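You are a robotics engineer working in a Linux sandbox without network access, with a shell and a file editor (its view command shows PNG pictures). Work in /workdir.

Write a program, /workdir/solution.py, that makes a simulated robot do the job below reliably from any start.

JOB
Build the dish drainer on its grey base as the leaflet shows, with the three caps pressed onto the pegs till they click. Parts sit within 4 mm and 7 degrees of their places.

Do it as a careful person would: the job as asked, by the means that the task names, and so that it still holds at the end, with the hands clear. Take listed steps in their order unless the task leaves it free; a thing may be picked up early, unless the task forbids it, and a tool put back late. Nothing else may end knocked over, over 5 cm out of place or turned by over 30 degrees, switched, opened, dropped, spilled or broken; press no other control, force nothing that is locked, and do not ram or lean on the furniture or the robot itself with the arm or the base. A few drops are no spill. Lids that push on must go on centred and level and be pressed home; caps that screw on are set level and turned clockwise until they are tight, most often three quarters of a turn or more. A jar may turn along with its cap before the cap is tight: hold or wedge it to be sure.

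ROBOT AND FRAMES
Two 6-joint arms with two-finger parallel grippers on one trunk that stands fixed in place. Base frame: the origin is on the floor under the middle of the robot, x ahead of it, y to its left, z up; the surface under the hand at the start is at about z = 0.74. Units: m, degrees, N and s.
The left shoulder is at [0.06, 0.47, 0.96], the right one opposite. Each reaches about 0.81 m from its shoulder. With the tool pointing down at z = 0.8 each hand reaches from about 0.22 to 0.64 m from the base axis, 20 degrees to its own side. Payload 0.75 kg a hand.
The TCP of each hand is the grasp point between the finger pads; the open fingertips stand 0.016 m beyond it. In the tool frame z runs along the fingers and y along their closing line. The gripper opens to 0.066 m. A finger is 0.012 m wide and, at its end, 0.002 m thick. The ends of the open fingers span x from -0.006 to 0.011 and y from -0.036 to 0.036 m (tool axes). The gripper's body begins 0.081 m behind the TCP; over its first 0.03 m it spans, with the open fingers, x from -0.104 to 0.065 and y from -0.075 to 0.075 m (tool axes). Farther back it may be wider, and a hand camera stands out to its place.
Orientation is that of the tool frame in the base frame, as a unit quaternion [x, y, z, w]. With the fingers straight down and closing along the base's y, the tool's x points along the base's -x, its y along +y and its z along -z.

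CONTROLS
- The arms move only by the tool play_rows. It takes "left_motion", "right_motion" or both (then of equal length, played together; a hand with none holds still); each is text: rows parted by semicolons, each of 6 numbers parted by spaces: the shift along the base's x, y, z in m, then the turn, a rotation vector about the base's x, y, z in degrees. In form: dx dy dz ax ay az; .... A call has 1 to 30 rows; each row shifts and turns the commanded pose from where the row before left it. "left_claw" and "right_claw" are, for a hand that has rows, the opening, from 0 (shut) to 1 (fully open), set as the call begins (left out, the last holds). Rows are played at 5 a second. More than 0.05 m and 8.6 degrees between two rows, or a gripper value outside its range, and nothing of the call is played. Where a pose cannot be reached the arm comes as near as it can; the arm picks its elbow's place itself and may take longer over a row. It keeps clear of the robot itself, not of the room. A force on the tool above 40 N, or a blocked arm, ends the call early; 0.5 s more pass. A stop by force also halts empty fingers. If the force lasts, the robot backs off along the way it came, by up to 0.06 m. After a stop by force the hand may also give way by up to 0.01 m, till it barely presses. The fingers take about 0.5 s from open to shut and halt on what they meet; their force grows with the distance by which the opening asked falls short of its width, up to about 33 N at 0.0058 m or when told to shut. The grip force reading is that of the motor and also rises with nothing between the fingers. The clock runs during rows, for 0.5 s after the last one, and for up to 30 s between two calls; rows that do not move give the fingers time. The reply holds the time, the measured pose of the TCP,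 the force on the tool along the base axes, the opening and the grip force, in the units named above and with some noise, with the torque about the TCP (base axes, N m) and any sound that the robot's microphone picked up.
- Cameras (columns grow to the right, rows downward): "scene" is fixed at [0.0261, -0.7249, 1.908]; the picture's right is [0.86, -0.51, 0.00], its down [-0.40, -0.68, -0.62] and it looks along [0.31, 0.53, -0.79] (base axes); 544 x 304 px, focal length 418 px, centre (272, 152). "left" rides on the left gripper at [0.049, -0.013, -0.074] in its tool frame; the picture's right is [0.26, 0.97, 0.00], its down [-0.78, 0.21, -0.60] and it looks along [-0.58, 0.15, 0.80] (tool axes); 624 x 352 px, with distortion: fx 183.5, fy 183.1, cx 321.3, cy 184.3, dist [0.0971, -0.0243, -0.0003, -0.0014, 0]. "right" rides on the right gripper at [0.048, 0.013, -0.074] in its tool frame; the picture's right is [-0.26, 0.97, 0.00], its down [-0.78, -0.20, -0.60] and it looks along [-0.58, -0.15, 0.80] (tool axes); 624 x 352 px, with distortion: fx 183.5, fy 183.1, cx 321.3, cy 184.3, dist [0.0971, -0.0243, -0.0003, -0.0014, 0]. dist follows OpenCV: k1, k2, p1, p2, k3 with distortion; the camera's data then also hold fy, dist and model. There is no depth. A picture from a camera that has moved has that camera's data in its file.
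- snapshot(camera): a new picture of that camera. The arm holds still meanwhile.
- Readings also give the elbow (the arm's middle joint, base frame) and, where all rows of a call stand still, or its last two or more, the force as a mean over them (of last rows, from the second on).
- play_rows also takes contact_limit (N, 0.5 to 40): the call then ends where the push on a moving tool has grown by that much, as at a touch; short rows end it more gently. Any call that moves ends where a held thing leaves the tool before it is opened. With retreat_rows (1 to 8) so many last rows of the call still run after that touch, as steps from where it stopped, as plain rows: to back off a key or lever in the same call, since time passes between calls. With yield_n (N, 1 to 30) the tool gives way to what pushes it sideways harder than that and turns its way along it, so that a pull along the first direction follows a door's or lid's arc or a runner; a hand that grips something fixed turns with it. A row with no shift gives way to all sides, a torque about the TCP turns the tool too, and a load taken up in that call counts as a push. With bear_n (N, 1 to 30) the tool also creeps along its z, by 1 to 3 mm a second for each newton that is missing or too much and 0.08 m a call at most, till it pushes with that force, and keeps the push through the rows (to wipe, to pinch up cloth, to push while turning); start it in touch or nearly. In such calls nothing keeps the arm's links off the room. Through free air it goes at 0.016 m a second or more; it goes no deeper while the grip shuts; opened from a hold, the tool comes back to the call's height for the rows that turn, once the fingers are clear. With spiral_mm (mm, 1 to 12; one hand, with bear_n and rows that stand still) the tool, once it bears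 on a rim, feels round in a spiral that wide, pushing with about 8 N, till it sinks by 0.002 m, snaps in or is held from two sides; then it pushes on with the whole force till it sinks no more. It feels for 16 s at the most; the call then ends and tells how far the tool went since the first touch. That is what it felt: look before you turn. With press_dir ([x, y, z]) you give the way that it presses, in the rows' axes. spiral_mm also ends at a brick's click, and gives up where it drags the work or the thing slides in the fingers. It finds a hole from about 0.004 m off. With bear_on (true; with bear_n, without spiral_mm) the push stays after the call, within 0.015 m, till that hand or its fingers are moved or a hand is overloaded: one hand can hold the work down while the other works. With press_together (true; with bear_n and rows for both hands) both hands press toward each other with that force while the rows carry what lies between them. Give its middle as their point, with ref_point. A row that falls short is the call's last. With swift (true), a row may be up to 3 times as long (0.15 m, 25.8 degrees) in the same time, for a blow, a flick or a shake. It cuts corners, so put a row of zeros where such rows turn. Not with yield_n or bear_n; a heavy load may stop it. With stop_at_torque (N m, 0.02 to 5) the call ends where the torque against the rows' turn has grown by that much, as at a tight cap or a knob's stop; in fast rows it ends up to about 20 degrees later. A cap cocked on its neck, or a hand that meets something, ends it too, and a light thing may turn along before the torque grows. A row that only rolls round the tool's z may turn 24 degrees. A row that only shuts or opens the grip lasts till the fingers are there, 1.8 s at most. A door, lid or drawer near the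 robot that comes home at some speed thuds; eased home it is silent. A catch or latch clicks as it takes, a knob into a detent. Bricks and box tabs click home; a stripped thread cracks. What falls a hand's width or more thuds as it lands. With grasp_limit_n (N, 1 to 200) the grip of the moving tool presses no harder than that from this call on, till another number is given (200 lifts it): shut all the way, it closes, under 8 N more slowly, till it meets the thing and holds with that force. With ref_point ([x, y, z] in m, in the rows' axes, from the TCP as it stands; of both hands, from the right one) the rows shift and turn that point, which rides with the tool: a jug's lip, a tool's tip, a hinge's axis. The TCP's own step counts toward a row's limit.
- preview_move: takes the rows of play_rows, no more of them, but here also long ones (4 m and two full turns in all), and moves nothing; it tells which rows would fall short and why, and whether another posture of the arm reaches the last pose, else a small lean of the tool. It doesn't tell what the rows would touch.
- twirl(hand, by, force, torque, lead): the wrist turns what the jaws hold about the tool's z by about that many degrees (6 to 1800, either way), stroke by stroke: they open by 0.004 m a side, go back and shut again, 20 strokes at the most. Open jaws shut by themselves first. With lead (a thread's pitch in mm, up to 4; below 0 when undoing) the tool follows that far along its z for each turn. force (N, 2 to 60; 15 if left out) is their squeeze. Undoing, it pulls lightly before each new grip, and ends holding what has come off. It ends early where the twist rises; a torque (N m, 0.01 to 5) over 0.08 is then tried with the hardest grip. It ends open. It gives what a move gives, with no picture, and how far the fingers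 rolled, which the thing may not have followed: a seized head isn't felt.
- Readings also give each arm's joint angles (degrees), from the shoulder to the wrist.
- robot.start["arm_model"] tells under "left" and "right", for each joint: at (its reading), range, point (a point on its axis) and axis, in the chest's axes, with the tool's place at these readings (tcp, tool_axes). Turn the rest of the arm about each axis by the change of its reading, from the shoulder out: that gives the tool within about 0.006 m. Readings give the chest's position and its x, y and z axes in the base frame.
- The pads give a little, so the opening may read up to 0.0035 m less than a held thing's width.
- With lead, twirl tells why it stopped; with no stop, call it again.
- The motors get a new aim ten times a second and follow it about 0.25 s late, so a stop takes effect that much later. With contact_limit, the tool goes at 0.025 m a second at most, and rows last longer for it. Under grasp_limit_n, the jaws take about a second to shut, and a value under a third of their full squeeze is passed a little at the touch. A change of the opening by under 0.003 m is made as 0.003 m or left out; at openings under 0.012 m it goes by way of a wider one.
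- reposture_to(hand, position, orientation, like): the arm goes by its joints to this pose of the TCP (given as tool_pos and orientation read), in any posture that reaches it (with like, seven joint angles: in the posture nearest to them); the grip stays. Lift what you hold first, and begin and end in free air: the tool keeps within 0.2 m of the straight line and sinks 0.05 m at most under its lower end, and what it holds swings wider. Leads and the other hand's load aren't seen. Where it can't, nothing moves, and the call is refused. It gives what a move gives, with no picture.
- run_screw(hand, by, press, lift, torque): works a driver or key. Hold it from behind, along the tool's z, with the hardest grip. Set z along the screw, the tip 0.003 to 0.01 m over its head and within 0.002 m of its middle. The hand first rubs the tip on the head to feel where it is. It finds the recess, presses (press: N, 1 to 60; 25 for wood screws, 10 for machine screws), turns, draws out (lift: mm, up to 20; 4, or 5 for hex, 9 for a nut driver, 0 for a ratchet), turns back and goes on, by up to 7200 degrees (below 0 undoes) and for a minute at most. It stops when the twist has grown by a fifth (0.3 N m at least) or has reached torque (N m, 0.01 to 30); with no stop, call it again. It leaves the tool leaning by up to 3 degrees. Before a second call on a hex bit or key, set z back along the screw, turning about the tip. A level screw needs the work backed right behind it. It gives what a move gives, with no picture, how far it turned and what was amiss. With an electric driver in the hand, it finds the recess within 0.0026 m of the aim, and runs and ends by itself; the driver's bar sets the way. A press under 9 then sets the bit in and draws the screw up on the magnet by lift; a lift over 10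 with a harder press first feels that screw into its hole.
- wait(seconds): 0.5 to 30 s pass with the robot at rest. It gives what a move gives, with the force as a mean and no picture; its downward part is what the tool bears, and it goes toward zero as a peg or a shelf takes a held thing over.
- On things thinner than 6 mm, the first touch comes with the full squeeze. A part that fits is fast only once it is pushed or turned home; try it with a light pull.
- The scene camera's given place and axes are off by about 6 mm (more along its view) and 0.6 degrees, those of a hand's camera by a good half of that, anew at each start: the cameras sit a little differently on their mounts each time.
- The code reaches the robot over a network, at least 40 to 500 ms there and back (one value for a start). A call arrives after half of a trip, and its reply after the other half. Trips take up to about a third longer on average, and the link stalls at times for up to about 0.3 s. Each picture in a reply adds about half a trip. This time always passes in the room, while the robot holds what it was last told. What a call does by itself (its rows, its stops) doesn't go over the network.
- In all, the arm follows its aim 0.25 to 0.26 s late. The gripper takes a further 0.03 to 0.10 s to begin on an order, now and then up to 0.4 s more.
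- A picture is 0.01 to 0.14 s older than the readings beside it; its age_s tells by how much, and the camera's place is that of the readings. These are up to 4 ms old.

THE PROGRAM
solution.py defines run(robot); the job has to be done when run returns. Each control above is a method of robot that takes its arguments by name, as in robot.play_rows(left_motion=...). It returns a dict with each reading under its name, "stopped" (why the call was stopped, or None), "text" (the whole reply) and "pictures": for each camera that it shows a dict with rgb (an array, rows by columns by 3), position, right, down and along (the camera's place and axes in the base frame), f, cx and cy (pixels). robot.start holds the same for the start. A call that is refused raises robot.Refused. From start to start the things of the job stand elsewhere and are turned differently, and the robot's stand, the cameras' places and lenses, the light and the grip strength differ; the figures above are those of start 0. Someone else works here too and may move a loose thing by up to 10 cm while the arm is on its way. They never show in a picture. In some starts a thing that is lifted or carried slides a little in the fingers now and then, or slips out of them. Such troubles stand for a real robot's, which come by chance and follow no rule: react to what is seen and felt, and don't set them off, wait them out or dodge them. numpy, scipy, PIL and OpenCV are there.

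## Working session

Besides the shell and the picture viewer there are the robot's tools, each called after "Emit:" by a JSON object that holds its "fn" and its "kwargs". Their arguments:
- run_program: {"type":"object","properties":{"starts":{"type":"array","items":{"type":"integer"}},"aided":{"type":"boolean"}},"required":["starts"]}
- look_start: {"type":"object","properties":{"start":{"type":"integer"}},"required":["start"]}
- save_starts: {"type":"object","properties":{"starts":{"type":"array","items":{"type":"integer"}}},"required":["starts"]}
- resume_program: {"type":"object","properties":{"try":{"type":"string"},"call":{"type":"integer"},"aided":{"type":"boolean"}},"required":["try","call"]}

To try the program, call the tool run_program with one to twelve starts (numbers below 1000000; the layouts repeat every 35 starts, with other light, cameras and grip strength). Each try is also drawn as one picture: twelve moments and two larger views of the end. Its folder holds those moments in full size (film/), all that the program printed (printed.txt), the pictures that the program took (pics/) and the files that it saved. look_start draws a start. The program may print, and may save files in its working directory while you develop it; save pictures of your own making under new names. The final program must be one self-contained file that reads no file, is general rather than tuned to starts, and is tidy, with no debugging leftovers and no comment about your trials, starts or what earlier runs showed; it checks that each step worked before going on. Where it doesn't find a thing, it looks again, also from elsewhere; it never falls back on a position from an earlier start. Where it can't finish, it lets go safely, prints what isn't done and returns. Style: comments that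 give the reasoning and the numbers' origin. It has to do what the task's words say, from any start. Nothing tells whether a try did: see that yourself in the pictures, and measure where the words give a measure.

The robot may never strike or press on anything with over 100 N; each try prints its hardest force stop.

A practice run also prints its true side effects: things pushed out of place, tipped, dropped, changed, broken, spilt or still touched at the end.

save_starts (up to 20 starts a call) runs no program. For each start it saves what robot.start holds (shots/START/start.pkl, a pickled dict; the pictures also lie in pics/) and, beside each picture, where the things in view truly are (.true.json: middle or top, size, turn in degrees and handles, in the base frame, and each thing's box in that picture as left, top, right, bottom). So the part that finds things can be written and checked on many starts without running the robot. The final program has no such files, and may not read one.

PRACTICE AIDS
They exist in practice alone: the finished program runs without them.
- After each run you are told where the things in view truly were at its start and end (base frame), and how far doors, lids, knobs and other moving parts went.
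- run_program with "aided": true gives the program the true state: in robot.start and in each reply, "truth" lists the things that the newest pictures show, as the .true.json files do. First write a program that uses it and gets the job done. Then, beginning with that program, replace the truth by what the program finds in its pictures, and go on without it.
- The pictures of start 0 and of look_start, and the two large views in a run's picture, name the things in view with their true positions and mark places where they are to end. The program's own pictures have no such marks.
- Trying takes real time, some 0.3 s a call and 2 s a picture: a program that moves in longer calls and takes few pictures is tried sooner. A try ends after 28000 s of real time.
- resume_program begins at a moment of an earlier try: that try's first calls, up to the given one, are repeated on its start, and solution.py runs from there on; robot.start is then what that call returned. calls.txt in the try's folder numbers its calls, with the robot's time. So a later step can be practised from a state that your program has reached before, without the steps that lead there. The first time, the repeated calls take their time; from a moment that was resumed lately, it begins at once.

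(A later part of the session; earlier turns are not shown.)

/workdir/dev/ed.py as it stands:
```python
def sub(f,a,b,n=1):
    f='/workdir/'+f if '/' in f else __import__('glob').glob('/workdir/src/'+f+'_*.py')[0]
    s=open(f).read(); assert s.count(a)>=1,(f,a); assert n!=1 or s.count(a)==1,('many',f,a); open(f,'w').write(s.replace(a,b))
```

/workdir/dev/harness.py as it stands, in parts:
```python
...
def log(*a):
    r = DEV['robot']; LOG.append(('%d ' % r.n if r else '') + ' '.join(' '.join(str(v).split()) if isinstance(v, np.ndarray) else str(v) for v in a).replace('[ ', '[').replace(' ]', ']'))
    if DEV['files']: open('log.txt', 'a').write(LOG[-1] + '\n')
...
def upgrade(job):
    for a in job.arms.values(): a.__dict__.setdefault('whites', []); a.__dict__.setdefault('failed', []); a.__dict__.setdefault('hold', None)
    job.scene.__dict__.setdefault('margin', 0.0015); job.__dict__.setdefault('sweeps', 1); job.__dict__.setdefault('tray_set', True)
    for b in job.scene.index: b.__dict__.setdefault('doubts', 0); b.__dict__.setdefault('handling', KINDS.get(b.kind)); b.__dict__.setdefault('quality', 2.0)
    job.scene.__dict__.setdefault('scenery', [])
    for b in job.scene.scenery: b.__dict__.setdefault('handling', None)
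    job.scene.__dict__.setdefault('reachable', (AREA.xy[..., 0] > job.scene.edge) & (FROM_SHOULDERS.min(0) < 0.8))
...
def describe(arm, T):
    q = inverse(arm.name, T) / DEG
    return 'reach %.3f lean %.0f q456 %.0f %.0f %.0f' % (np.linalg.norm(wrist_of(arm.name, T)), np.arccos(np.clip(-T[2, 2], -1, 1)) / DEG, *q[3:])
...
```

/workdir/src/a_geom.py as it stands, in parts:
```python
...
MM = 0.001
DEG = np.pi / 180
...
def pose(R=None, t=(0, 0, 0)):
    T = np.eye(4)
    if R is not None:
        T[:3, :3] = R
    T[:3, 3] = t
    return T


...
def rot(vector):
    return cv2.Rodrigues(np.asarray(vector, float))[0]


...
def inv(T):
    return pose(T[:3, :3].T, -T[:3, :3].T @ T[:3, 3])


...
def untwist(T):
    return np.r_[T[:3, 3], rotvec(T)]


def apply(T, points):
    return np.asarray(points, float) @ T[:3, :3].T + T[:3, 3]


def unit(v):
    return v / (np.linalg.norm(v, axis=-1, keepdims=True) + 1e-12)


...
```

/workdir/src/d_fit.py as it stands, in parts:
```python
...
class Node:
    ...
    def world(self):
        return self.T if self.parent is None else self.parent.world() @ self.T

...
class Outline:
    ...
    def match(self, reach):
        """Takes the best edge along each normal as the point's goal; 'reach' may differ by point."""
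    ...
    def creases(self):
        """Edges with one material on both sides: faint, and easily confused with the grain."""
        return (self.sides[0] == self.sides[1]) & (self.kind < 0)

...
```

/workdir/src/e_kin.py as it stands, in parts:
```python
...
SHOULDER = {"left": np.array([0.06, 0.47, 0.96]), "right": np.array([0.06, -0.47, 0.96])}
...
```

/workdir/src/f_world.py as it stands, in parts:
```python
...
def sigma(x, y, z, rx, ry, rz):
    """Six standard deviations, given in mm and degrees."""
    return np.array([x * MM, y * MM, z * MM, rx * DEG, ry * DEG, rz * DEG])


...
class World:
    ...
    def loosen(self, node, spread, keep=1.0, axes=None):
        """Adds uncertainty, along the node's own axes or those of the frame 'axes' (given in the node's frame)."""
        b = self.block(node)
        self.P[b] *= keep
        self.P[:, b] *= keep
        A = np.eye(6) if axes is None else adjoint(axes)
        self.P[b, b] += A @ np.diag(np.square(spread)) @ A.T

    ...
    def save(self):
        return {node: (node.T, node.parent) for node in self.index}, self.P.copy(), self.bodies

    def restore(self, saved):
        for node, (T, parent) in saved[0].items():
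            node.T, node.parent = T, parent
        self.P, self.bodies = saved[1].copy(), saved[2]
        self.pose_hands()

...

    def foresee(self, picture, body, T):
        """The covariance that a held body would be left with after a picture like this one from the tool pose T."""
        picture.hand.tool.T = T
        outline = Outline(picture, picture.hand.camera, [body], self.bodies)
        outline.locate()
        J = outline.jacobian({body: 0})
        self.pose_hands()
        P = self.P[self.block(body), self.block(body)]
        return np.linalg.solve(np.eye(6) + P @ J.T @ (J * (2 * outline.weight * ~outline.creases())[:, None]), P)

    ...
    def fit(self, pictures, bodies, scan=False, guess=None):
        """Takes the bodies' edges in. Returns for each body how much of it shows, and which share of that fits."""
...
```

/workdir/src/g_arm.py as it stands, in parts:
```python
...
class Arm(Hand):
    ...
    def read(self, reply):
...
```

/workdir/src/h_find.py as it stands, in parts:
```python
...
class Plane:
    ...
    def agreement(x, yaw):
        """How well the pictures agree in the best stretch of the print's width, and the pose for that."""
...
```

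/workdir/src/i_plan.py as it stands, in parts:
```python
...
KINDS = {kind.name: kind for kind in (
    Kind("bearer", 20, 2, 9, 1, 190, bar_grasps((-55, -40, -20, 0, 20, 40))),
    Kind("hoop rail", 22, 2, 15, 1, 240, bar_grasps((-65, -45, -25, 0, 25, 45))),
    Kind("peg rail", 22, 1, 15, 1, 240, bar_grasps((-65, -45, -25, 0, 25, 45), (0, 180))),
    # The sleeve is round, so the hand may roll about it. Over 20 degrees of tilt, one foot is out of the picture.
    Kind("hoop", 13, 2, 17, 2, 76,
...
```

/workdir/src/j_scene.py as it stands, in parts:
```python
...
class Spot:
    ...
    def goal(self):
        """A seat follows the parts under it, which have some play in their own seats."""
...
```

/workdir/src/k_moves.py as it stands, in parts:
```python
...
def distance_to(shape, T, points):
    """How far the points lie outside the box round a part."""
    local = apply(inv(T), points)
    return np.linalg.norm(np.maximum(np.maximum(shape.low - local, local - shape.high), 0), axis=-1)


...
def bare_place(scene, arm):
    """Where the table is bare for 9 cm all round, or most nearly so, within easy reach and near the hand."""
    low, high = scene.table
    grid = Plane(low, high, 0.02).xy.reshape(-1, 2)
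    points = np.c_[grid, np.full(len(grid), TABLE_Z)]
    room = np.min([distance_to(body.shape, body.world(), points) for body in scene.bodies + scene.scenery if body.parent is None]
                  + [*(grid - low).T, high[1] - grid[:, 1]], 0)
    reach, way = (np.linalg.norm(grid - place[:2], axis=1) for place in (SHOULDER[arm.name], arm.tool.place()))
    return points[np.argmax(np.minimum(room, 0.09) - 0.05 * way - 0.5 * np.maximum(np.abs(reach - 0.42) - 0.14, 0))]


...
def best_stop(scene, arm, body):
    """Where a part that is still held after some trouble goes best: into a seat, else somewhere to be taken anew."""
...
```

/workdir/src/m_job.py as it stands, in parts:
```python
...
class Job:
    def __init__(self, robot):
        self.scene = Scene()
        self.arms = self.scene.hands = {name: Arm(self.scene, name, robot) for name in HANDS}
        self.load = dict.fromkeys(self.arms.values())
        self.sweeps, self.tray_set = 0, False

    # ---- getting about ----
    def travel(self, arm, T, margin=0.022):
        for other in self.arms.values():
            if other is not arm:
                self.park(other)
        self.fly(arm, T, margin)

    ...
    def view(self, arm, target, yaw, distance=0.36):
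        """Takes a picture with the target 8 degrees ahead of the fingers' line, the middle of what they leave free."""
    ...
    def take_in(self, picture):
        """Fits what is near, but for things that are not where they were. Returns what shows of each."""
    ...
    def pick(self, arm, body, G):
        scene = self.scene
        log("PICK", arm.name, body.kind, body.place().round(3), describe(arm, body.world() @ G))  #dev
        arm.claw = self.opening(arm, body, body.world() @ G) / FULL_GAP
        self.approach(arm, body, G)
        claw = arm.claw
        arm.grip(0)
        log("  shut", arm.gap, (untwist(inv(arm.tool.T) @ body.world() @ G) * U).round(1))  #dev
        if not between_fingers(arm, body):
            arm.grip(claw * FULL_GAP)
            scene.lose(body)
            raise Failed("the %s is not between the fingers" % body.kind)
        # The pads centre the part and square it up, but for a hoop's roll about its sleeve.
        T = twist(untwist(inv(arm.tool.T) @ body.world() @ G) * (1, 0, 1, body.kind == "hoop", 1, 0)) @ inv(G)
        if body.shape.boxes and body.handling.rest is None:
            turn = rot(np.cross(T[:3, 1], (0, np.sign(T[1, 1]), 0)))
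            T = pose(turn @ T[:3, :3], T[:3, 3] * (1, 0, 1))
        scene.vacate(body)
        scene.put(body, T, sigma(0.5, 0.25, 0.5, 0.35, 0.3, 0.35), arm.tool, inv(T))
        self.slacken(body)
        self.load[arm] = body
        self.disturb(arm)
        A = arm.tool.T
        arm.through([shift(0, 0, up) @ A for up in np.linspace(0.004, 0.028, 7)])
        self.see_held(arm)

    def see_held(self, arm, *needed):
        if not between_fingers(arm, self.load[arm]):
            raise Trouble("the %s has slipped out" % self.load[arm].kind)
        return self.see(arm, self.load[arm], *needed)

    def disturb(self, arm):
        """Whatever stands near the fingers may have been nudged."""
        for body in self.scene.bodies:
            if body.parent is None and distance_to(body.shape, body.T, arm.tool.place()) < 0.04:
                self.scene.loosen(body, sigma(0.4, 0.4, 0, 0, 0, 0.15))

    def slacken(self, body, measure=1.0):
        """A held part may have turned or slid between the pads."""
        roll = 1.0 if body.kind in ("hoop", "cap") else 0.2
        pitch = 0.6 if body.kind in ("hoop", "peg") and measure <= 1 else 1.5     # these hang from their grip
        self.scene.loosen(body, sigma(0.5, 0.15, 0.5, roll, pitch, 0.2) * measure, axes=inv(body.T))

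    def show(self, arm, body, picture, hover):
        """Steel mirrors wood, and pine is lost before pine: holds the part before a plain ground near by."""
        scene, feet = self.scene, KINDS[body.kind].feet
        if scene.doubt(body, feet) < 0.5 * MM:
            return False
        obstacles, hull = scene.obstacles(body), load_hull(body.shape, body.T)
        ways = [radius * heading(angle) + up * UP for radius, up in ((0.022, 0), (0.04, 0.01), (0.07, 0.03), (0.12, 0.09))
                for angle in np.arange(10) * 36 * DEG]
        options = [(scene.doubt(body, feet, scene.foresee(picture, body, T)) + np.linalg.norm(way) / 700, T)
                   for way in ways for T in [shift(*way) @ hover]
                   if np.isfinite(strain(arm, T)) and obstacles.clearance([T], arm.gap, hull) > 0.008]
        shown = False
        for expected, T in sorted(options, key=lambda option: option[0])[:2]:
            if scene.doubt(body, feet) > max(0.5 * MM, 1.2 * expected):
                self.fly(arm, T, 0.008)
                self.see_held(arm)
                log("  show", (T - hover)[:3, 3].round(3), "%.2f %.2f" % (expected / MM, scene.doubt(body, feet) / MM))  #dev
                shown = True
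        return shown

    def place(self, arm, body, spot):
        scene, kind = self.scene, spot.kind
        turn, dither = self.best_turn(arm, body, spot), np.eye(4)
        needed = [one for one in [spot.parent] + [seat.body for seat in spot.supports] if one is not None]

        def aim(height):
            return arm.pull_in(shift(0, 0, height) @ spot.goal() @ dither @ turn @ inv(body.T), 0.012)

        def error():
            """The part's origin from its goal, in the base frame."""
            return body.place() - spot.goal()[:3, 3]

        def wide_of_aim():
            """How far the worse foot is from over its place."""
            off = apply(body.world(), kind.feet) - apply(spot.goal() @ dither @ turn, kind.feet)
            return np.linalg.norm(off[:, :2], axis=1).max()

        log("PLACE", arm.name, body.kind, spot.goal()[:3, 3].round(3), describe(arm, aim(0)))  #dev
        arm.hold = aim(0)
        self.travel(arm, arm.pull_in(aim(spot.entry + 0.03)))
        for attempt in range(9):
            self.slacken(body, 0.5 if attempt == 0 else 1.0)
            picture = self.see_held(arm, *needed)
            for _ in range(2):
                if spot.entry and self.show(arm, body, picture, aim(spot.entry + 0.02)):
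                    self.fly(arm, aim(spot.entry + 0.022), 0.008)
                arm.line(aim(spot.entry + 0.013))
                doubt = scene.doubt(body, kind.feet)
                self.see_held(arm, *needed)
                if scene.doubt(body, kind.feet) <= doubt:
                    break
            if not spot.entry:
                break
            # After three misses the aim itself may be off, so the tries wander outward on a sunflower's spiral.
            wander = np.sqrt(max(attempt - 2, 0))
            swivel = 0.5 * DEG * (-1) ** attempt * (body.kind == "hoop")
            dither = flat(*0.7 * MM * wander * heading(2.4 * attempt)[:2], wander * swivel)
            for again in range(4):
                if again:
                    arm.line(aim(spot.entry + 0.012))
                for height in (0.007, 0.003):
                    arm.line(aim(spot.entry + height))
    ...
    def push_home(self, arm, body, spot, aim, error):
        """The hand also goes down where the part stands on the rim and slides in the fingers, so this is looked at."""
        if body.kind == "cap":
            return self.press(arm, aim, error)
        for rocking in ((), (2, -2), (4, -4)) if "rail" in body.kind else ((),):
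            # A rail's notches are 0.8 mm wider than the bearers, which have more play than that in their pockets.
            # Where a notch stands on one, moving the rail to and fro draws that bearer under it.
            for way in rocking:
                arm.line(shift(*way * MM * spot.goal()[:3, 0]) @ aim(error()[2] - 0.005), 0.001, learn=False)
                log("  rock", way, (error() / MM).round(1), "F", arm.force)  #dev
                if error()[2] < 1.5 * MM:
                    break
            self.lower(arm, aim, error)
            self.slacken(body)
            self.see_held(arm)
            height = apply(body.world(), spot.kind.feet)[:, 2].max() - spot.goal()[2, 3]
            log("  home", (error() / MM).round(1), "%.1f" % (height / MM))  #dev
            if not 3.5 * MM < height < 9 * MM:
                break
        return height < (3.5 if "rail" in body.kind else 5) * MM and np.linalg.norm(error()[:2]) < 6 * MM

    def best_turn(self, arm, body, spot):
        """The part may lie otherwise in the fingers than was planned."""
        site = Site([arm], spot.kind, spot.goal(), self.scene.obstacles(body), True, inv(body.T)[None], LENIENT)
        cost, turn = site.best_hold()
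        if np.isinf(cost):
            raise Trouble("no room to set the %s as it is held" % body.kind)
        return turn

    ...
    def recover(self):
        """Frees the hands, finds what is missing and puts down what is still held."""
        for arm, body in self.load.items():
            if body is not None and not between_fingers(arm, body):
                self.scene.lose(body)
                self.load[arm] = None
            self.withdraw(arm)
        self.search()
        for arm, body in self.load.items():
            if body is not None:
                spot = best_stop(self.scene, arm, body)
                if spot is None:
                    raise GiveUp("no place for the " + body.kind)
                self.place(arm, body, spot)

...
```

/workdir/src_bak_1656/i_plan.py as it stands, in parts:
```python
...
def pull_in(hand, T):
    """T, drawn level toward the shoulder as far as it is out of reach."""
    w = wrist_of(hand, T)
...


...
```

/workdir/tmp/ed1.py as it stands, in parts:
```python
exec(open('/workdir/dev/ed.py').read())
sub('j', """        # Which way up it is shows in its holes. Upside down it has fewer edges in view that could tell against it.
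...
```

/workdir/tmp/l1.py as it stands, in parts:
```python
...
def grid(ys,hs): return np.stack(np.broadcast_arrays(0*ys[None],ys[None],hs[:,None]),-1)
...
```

```bash
cd /workdir; export OMP_NUM_THREADS=1; python3 - <<'EOF'
exec(open('/workdir/dev/ed.py').read())
sub('f','''    def foresee(self, picture, body, T):''','''    def agreement(self, picture, body):
        """Edge points speak for the body's pose where they lie within some 0.7 px of a clear edge, else against it."""
        outline = self.outline(picture, [body])
        if len(outline.P) < 3:
            return 0.0
        outline.match(2)
        near = np.exp(-(outline.offset / 0.7) ** 2) * np.minimum(outline.strength / 0.3, 1)
        return (outline.weight * ~outline.creases()) @ (near - 0.25)

    def foresee(self, picture, body, T):''')
sub('k','''    room = np.min([distance_to(body.shape, body.world(), points) for body in scene.bodies + scene.scenery if body.parent is None]
                  + [*(grid - low).T, high[1] - grid[:, 1]], 0)
''','''    standing = [body for body in scene.bodies + scene.scenery if body.parent is None]
    room = np.min([distance_to(body.shape, body.T, points) for body in standing] + [*(grid - low).T, high[1] - grid[:, 1]], 0)
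''')
sub('m','''        self.sweeps, self.tray_set = 0, False
''','''        self.sweeps, self.tray_set, self.gripped = 0, False, np.eye(4)
''')
sub('m','''        self.load[arm] = body
        self.disturb(arm)
''','''        self.load[arm], self.gripped = body, T
        self.disturb(arm)
''')
sub('m','''np.linspace(0.004, 0.028, 7)])
        self.see_held(arm)
''','''np.linspace(0.004, 0.028, 7)])
        self.see_held(arm)
        if self.slid(body):
            self.examine(arm, body)
''')
sub('m','''    def show(self, arm, body, picture, hover):''','''    def slid(self, body):
        """Whether the held part's feet seem over 4 mm aside from where they were when it was gripped or examined."""
        feet = np.array(KINDS[body.kind].feet)
        return np.linalg.norm((apply(inv(self.gripped) @ body.T, feet) - feet)[:, :2], axis=1).max() > 4 * MM

    def examine(self, arm, body):
        """A part that has slid far fits a cluttered picture in many wrong ways. Before the bare table its ends show
        plainly, and the fit is begun from all along the way that it may have gone: coarsely first, then finely."""
        scene, place = self.scene, bare_place(self.scene, arm)
        picture = self.view(arm, place, np.arctan2(*(place - SHOULDER[arm.name])[1::-1]) / DEG, 0.21)
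        self.take_in(picture)
        was = body.T  #dev
        body.T, bar = self.gripped, bool(body.shape.boxes)
        along = unit(body.T[:3, 0] * (1, 0, 1)) if bar else np.zeros(3)
        # Between flat pads a part turns about their closing line (degrees), and a bar also slides lengthwise (mm).
        coarse = list(itertools.product((-7, 0, 7), range(-24, 25, 6)) if bar else itertools.product(range(-21, 22, 3), [0]))
        fine = [(0.4 * turn, 0.4 * slide) for turn, slide in coarse if abs(turn) < 10 and abs(slide) < 7]
        spread = sigma(2, 0.3, 2, 2.5 if body.kind in ("hoop", "cap") else 0.5, 3 if bar else 1.2, 0.35)
        for starts, measure in ((coarse, 1), (fine, 0.6)):
            saved, results = scene.save(), []
            for turn, slide in starts:
                scene.restore(saved)
                body.T = pose(rot((0, turn * DEG, 0)), slide * MM * along) @ body.T
                scene.loosen(body, spread * measure, 0.0, inv(body.T))
                scene.fit([picture], [body], scan=True)
                results.append((scene.agreement(picture, body), scene.save()))
            scene.restore(max(results, key=lambda result: result[0])[1])
        log("  EXAMINE", body.kind, "%.1f" % max(r[0] for r in results), (untwist(body.T @ inv(self.gripped)) * U).round(1), "was", (untwist(was @ inv(self.gripped)) * U).round(1))  #dev
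        self.gripped = body.T
        self.slacken(body)

    def show(self, arm, body, picture, hover):''')
sub('m','''        turn, dither = self.best_turn(arm, body, spot), np.eye(4)
''','''        turn = dither = np.eye(4)
''')
sub('m','''        log("PLACE", arm.name, body.kind, spot.goal()[:3, 3].round(3), describe(arm, aim(0)))  #dev
        arm.hold = aim(0)
        self.travel(arm, arm.pull_in(aim(spot.entry + 0.03)))
        for attempt in range(9):
            self.slacken(body, 0.5 if attempt == 0 else 1.0)
            picture = self.see_held(arm, *needed)
''','''        for attempt in range(9):
            afresh = attempt % 3 == 0 or self.slid(body)
            if afresh:
                if attempt:
                    self.examine(arm, body)
                turn = self.best_turn(arm, body, spot)
                arm.hold = aim(0)
                log("PLACE", arm.name, body.kind, spot.goal()[:3, 3].round(3), describe(arm, aim(0)))  #dev
                self.travel(arm, arm.pull_in(aim(spot.entry + 0.03)))
            self.slacken(body, 0.5 if afresh else 1.0)
            picture = self.see_held(arm, *needed)
''')
sub('m','''            if not spot.entry:
                break
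            # After three''','''            if self.slid(body) and attempt < 2:
                continue
            if not spot.entry:
                break
            # After three''')
sub('m','''        return height < (3.5 if "rail" in body.kind else 5) * MM and np.linalg.norm(error()[:2]) < 6 * MM
''','''        down = height < (3.5 if "rail" in body.kind else 5) * MM
        return down and np.linalg.norm(error()[:2]) < 6 * MM and not self.slid(body)
''')
sub('m','''            if body is not None:
                spot = best_stop(self.scene, arm, body)
''','''            if body is not None:
                self.examine(arm, body)
                spot = best_stop(self.scene, arm, body)
''')
EOF
sed -i "s/job.scene.__dict__.setdefault('margin', 0.0015);/job.__dict__.setdefault('gripped', next((b.T for b in job.load.values() if b is not None), np.eye(4))); job.scene.__dict__.setdefault('margin', 0.0015);/" dev/harness.py
grep -n "feet" src/i_plan.py src/b_shapes.py src/j_scene.py | head; sed -n '/def place/,/def lower/p' src/m_job.py; python3 dev/build.py dev/harness.py dev/main.py; echo 042_start131/ck0468.pkl > dev/resume.txt
```

```text
src/i_plan.py:15:        self.feet = np.array([(-span / 2, 0, 0), (span / 2, 0, 0)]) * MM
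src/i_plan.py:167:        feet = np.hypot(x - SHOULDER["left"][0], np.abs(y) - SHOULDER["left"][1])[:len(corners)]
src/i_plan.py:168:        return min(least, np.maximum(x - 0.152, z - 0.88).min(), np.maximum(x - 0.175, z - 0.835).min(), feet.min() - 0.11)
src/j_scene.py:120:        X, feet = body.world(), KINDS[body.kind].feet
src/j_scene.py:129:            off = apply(X @ turn, feet) - apply(goal, feet)
src/j_scene.py:140:            if np.abs(apply(X, feet)[:, 2] - floor).max() < 0.0028 and X[2, 2] > np.cos(5 * DEG):
    def place(self, arm, body, spot):
        scene, kind = self.scene, spot.kind
        turn = dither = np.eye(4)
        needed = [one for one in [spot.parent] + [seat.body for seat in spot.supports] if one is not None]

        def aim(height):
            return arm.pull_in(shift(0, 0, height) @ spot.goal() @ dither @ turn @ inv(body.T), 0.012)

        def error():
            """The part's origin from its goal, in the base frame."""
            return body.place() - spot.goal()[:3, 3]

        def wide_of_aim():
            """How far the worse foot is from over its place."""
            off = apply(body.world(), kind.feet) - apply(spot.goal() @ dither @ turn, kind.feet)
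            return np.linalg.norm(off[:, :2], axis=1).max()

        for attempt in range(9):
            afresh = attempt % 3 == 0 or self.slid(body)
            if afresh:
                if attempt:
                    self.examine(arm, body)
                turn = self.best_turn(arm, body, spot)
                arm.hold = aim(0)
                log("PLACE", arm.name, body.kind, spot.goal()[:3, 3].round(3), describe(arm, aim(0)))  #dev
                self.travel(arm, arm.pull_in(aim(spot.entry + 0.03)))
            self.slacken(body, 0.5 if afresh else 1.0)
            picture = self.see_held(arm, *needed)
            for _ in range(2):
                if spot.entry and self.show(arm, body, picture, aim(spot.entry + 0.02)):
                    self.fly(arm, aim(spot.entry + 0.022), 0.008)
                arm.line(aim(spot.entry + 0.013))
                doubt = scene.doubt(body, kind.feet)
                self.see_held(arm, *needed)
                if scene.doubt(body, kind.feet) <= doubt:
                    break
            if self.slid(body) and attempt < 2:
                continue
            if not spot.entry:
                break
            # After three misses the aim itself may be off, so the tries wander outward on a sunflower's spiral.
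            wander = np.sqrt(max(attempt - 2, 0))
            swivel = 0.5 * DEG * (-1) ** attempt * (body.kind == "hoop")
            dither = flat(*0.7 * MM * wander * heading(2.4 * attempt)[:2], wander * swivel)
            for again in range(4):
                if again:
                    arm.line(aim(spot.entry + 0.012))
                for height in (0.007, 0.003):
                    arm.line(aim(spot.entry + height))
                if wide_of_aim() < (0.9 + 0.25 * again) * MM:
                    break
            if wide_of_aim() > 4 * MM:      # a part that has turned in the fingers can put its place out of reach
                raise Failed("the %s does not get over its place" % body.kind)
            e0 = error(), wide_of_aim() / MM, again  #dev
            inside = False
            for depth in (0.004, 0.010):
                arm.line(aim(max(spot.entry - depth, -0.001)), 0.002, learn=False)
                log("  plunge", (e0[0] / MM).round(1), "%.1f %d" % e0[1:], (error() / MM).round(1), "F", arm.force, "sd", relative_spread(scene, arm, body, spot), arm.heard)  #dev
                inside = error()[2] < spot.entry - 0.55 * depth
                if not inside or body.kind == "cap":
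                    break
            dither = np.eye(4)
            if inside and self.push_home(arm, body, spot, aim, error):
                break
            for one in needed:
                scene.loosen(one, sigma(0.7, 0.7, 0, 0, 0, 0.1))
            A = arm.tool.T
            arm.line(shift(0, 0, spot.entry + 0.008 - error()[2]) @ A, 0.004, learn=False)
            arm.line(aim(spot.entry + 0.025))
        else:
            raise Failed("the %s does not go in" % body.kind)
        if not spot.entry:
            self.lower(arm, aim, error)
        self.release(arm, body, spot)

    def lower(self, arm, aim, error):
3042 lines
```

Emit:
{"fn": "resume_program", "kwargs": {"try": "042_start131", "call": 468, "aided": true}}

```text
start 131: the program ran to its end; ended at 933 s after 302 calls; force stops 0; side effects: none; picture: runs/045_start131/film.png
truly, at the start (base frame, m): drainer base middle [0.417, 0.069, 0.75], turned -4.0 degrees; notched bearer middle [0.483, 0.249, 0.753], turned -90.0 degrees; notched bearer middle [0.42, 0.587, 0.753], turned -128.0 degrees; hoop rail middle [0.416, 0.295, 0.754], turned 1.0 degrees; hoop rail middle [0.425, 0.35, 0.754], turned -2.0 degrees; peg rail middle [0.448, 0.398, 0.761], turned -1.0 degrees; plate hoop middle [0.512, -0.131, 0.794], turned -91.0 degrees; plate hoop middle [0.511, -0.175, 0.794], turned -91.0 degrees; plate hoop middle [0.51, -0.219, 0.794], turned -91.0 degrees; plate hoop middle [0.509, -0.263, 0.794], turned -91.0 degrees; plate hoop middle [0.508, -0.307, 0.794], turned -91.0 degrees; glass peg middle [0.418, -0.151, 0.8], turned -91.0 degrees; glass peg middle [0.417, -0.217, 0.8], turned -91.0 degrees; glass peg middle [0.416, -0.283, 0.8], turned -91.0 degrees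; cutlery cup middle [0.264, -0.215, 0.785], turned -25.0 degrees; peg cap middle [0.357, -0.097, 0.749], turned 123.0 degrees
truly, at the end (base frame, m): drainer base middle [0.391, 0.043, 0.75], turned -5.0 degrees; notched bearer middle [0.272, 0.053, 0.759], turned 175.0 degrees; notched bearer middle [0.511, 0.033, 0.759], turned -5.0 degrees; hoop rail middle [0.392, 0.043, 0.771], turned -5.0 degrees; hoop rail middle [0.398, 0.119, 0.771], turned -5.0 degrees; peg rail middle [0.386, -0.032, 0.778], turned 175.0 degrees; plate hoop middle [0.493, 0.072, 0.817], turned -5.0 degrees; plate hoop middle [0.3, 0.09, 0.817], turned -5.0 degrees; plate hoop middle [0.443, 0.077, 0.817], turned -5.0 degrees; plate hoop middle [0.395, 0.081, 0.817], turned -5.0 degrees; plate hoop middle [0.349, 0.085, 0.817], turned -5.0 degrees; glass peg middle [0.481, -0.041, 0.823], turned -20.0 degrees; glass peg middle [0.421, -0.036, 0.823], turned -155.0 degrees; glass peg middle [0.362, -0.03, 0.823], turned -110.0 degrees; cutlery cup middle [0.278, -0.023, 0.829], turned 150.0 degrees; peg cap middle [0.481, -0.041, 0.875], turned 35.0 degrees
The drainer is built.
770 JUDGE ok br0.7 br0.6 hl1.0 hl0.5 pl1.8 hp3.1 hp1.5 hp0.9 hp0.7 hp2.5 pg1.0 pg0.8 pg1.7 cp1.3 cp1.0 calls 770 t 933.3 cpu 50
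```

```bash
cd /workdir; awk '$1>=482 && $1<=560' runs/045_start131/log.txt | cut -c1-150 | head -40; grep -E "EXAMINE|TROUBLE" runs/045_start131/log.txt
```

```text
482    see [0. 0.1 0.1] hoop [0.2 0.4 0.3 0.3 -0. 0.1] 10/0.64 c0.99 T(0 3 0 y0.3 t-0) tray T(0 3 0 y0.4 t0)
482 PLACE right hoop [0.298 0.091 0.768] reach 0.555 lean 18 q456 -4 58 -17
486    see [0.4 0.3 -0.] hoop [-0.6 0.3 0.1 0.1 0.3 -0.] 22/0.81 c1.00 T(-1 2 0 y0.3 t0) tray T(0 3 0 y0.4 t0)
488    see [-0.1 -0.2 -0.3] hoop [0. -0. 0. -0. -0. -0.] 20/0.86 c1.00 T(-2 1 0 y0.2 t0) tray T(0 3 0 y0.4 t0)
488   show [0.018 0.013 0.] 0.54 0.55
491    see [0. 0.2 0.] hoop [-0. 0. 0. 0. -0. -0.] 21/0.80 c1.00 T(-1 2 1 y0.3 t0) tray T(0 3 0 y0.4 t0)
497   plunge [0.4 -1. 19.9] 1.1 1 [-0.6 -0.4 11.2] F [1.8 3.3 2.4] sd [0.5 0.6 0.5 0.6] 
498   plunge [0.4 -1. 19.9] 1.1 1 [-0.8 -1.4 4.9] F [-2.8 -8.2 0.6] sd [0.5 0.6 0.5 0.6] 
499   down [-0.1 0.4 0.6] F [-0.2 -0.7 3.9]
500    see [0.1 -0.3 -0.4] hoop [0.1 -0.2 0. -0.2 -0. -0.1] 12/0.88 c1.00 T(-1 1 1 y0.4 t0) tray T(0 3 0 y0.4 t0)
500   home [1. 0.1 0.4] 0.5
504    see [0.1 -0. -0.1] hoop [-0.1 0.2 0.5 -0.2 -0.1 -0.2] 29/0.96 c1.00 T(-2 1 1 y0.2 t0) tray T(0 3 0 y0.4 t0)
504   END [-0.1 0.2 0.5 -0.2 -0.1 -0.2]
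504 CK peg t None
504 route peg 2.8
504 PICK right peg [0.419 -0.148 0.745] reach 0.440 lean 28 q456 -38 45 95
508    see [-0.4 0.4 -0.2] peg [-0.1 -0. -0. 0. 0.1 0.] 21/0.87 c1.00 T(0 3 -0 y0.0 t0) tray T(0 3 0 y0.4 t0)
510    see [-0.1 0.1 0.1] peg [-0. -0. 0. -0. 0. 0.] 22/0.87 c1.00 T(0 3 -0 y0.0 t0) tray T(0 3 0 y0.4 t0)
514    see [-0.2 0.1 0.] peg [-0. -0. 0.1 0. 0. 0.] 24/0.86 c0.99 T(0 3 -0 y0.0 t0) tray T(0 3 0 y0.4 t0)
516   shut 0.0127 [-0.3 -0.2 -0.5 -0. -0.1 0.1]
518    see [0.1 0.1 -0.] peg [0.4 0.2 0.5 -0.1 -0.3 0.] 28/0.70 c0.95 T(1 3 -0 y0.0 t1) tray T(0 3 0 y0.4 t0)
518 PLACE right peg [0.481 -0.038 0.768] reach 0.514 lean 28 q456 10 36 -18
521    see [-0.1 0.2 -0.3] peg [0. -0.1 -0. -0.1 0. 0.] 19/0.90 c0.99 T(1 4 0 y0.0 t0) tray T(0 3 0 y0.4 t0)
523    see [0.1 0.2 -0.] peg [-0. -0. 0. -0.1 0. 0.] 19/0.95 c1.00 T(-0 4 0 y0.0 t0) tray T(0 3 0 y0.4 t0)
526   plunge [-0.1 -0.6 19.5] 0.6 0 [0.3 0.7 12.9] F [1. 1.2 2.7] sd [0.3 0.3] 
527   plunge [-0.1 -0.6 19.5] 0.6 0 [-0.1 1.2 6.7] F [-0.2 0.9 2.4] sd [0.3 0.3] 
528   down [0.5 1.4 0.9] F [-0.2 0.4 5.8]
529   down [0.8 1.4 0.9] F [-1.6 0.6 6.5]
530   down [1.5 2. 0.4] F [-2.4 -0.7 8.3]
531    see [-0.2 -0. -0.2] peg [-0.1 0.1 0. 0.1 0.2 -0.] 18/0.80 c0.99 T(1 4 0 y0.0 t-0) tray T(0 3 0 y0.4 t0)
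531   home [2.3 1.5 0.4] 0.4
535    see [-0. 0.3 -0.3] peg [-0.3 0.1 -0.1 0.2 -0. 0.] 14/0.93 c1.00 T(-0 3 -0 y0.0 t0) tray T(0 3 0 y0.4 t0)
535   END [-0.3 0.1 -0.1 0.2 -0. 0.]
535 CK peg t None
535 route peg 1.5
535 PICK right peg [0.418 -0.214 0.745] reach 0.439 lean 20 q456 25 54 -108
539    see [0.6 0.3 -0.3] peg [0. 0. -0. -0. -0. 0.] 18/0.85 c1.00 T(1 3 -0 y0.0 t0) tray T(0 3 0 y0.4 t0)
541    see [0.4 0. -0.4] peg [0. -0. -0. -0. -0. -0.] 14/0.91 c1.00 T(1 3 -0 y0.0 t0) tray T(0 3 0 y0.4 t0)
543    see [0.1 0. -0.3] peg [0. -0. 0. -0. -0. -0.] 16/0.93 c1.00 T(1 3 -0 y0.0 t0) tray T(0 3 0 y0.4 t0)
545   shut 0.0129 [0.4 0.3 0.2 -0.1 0. 0.1]
```

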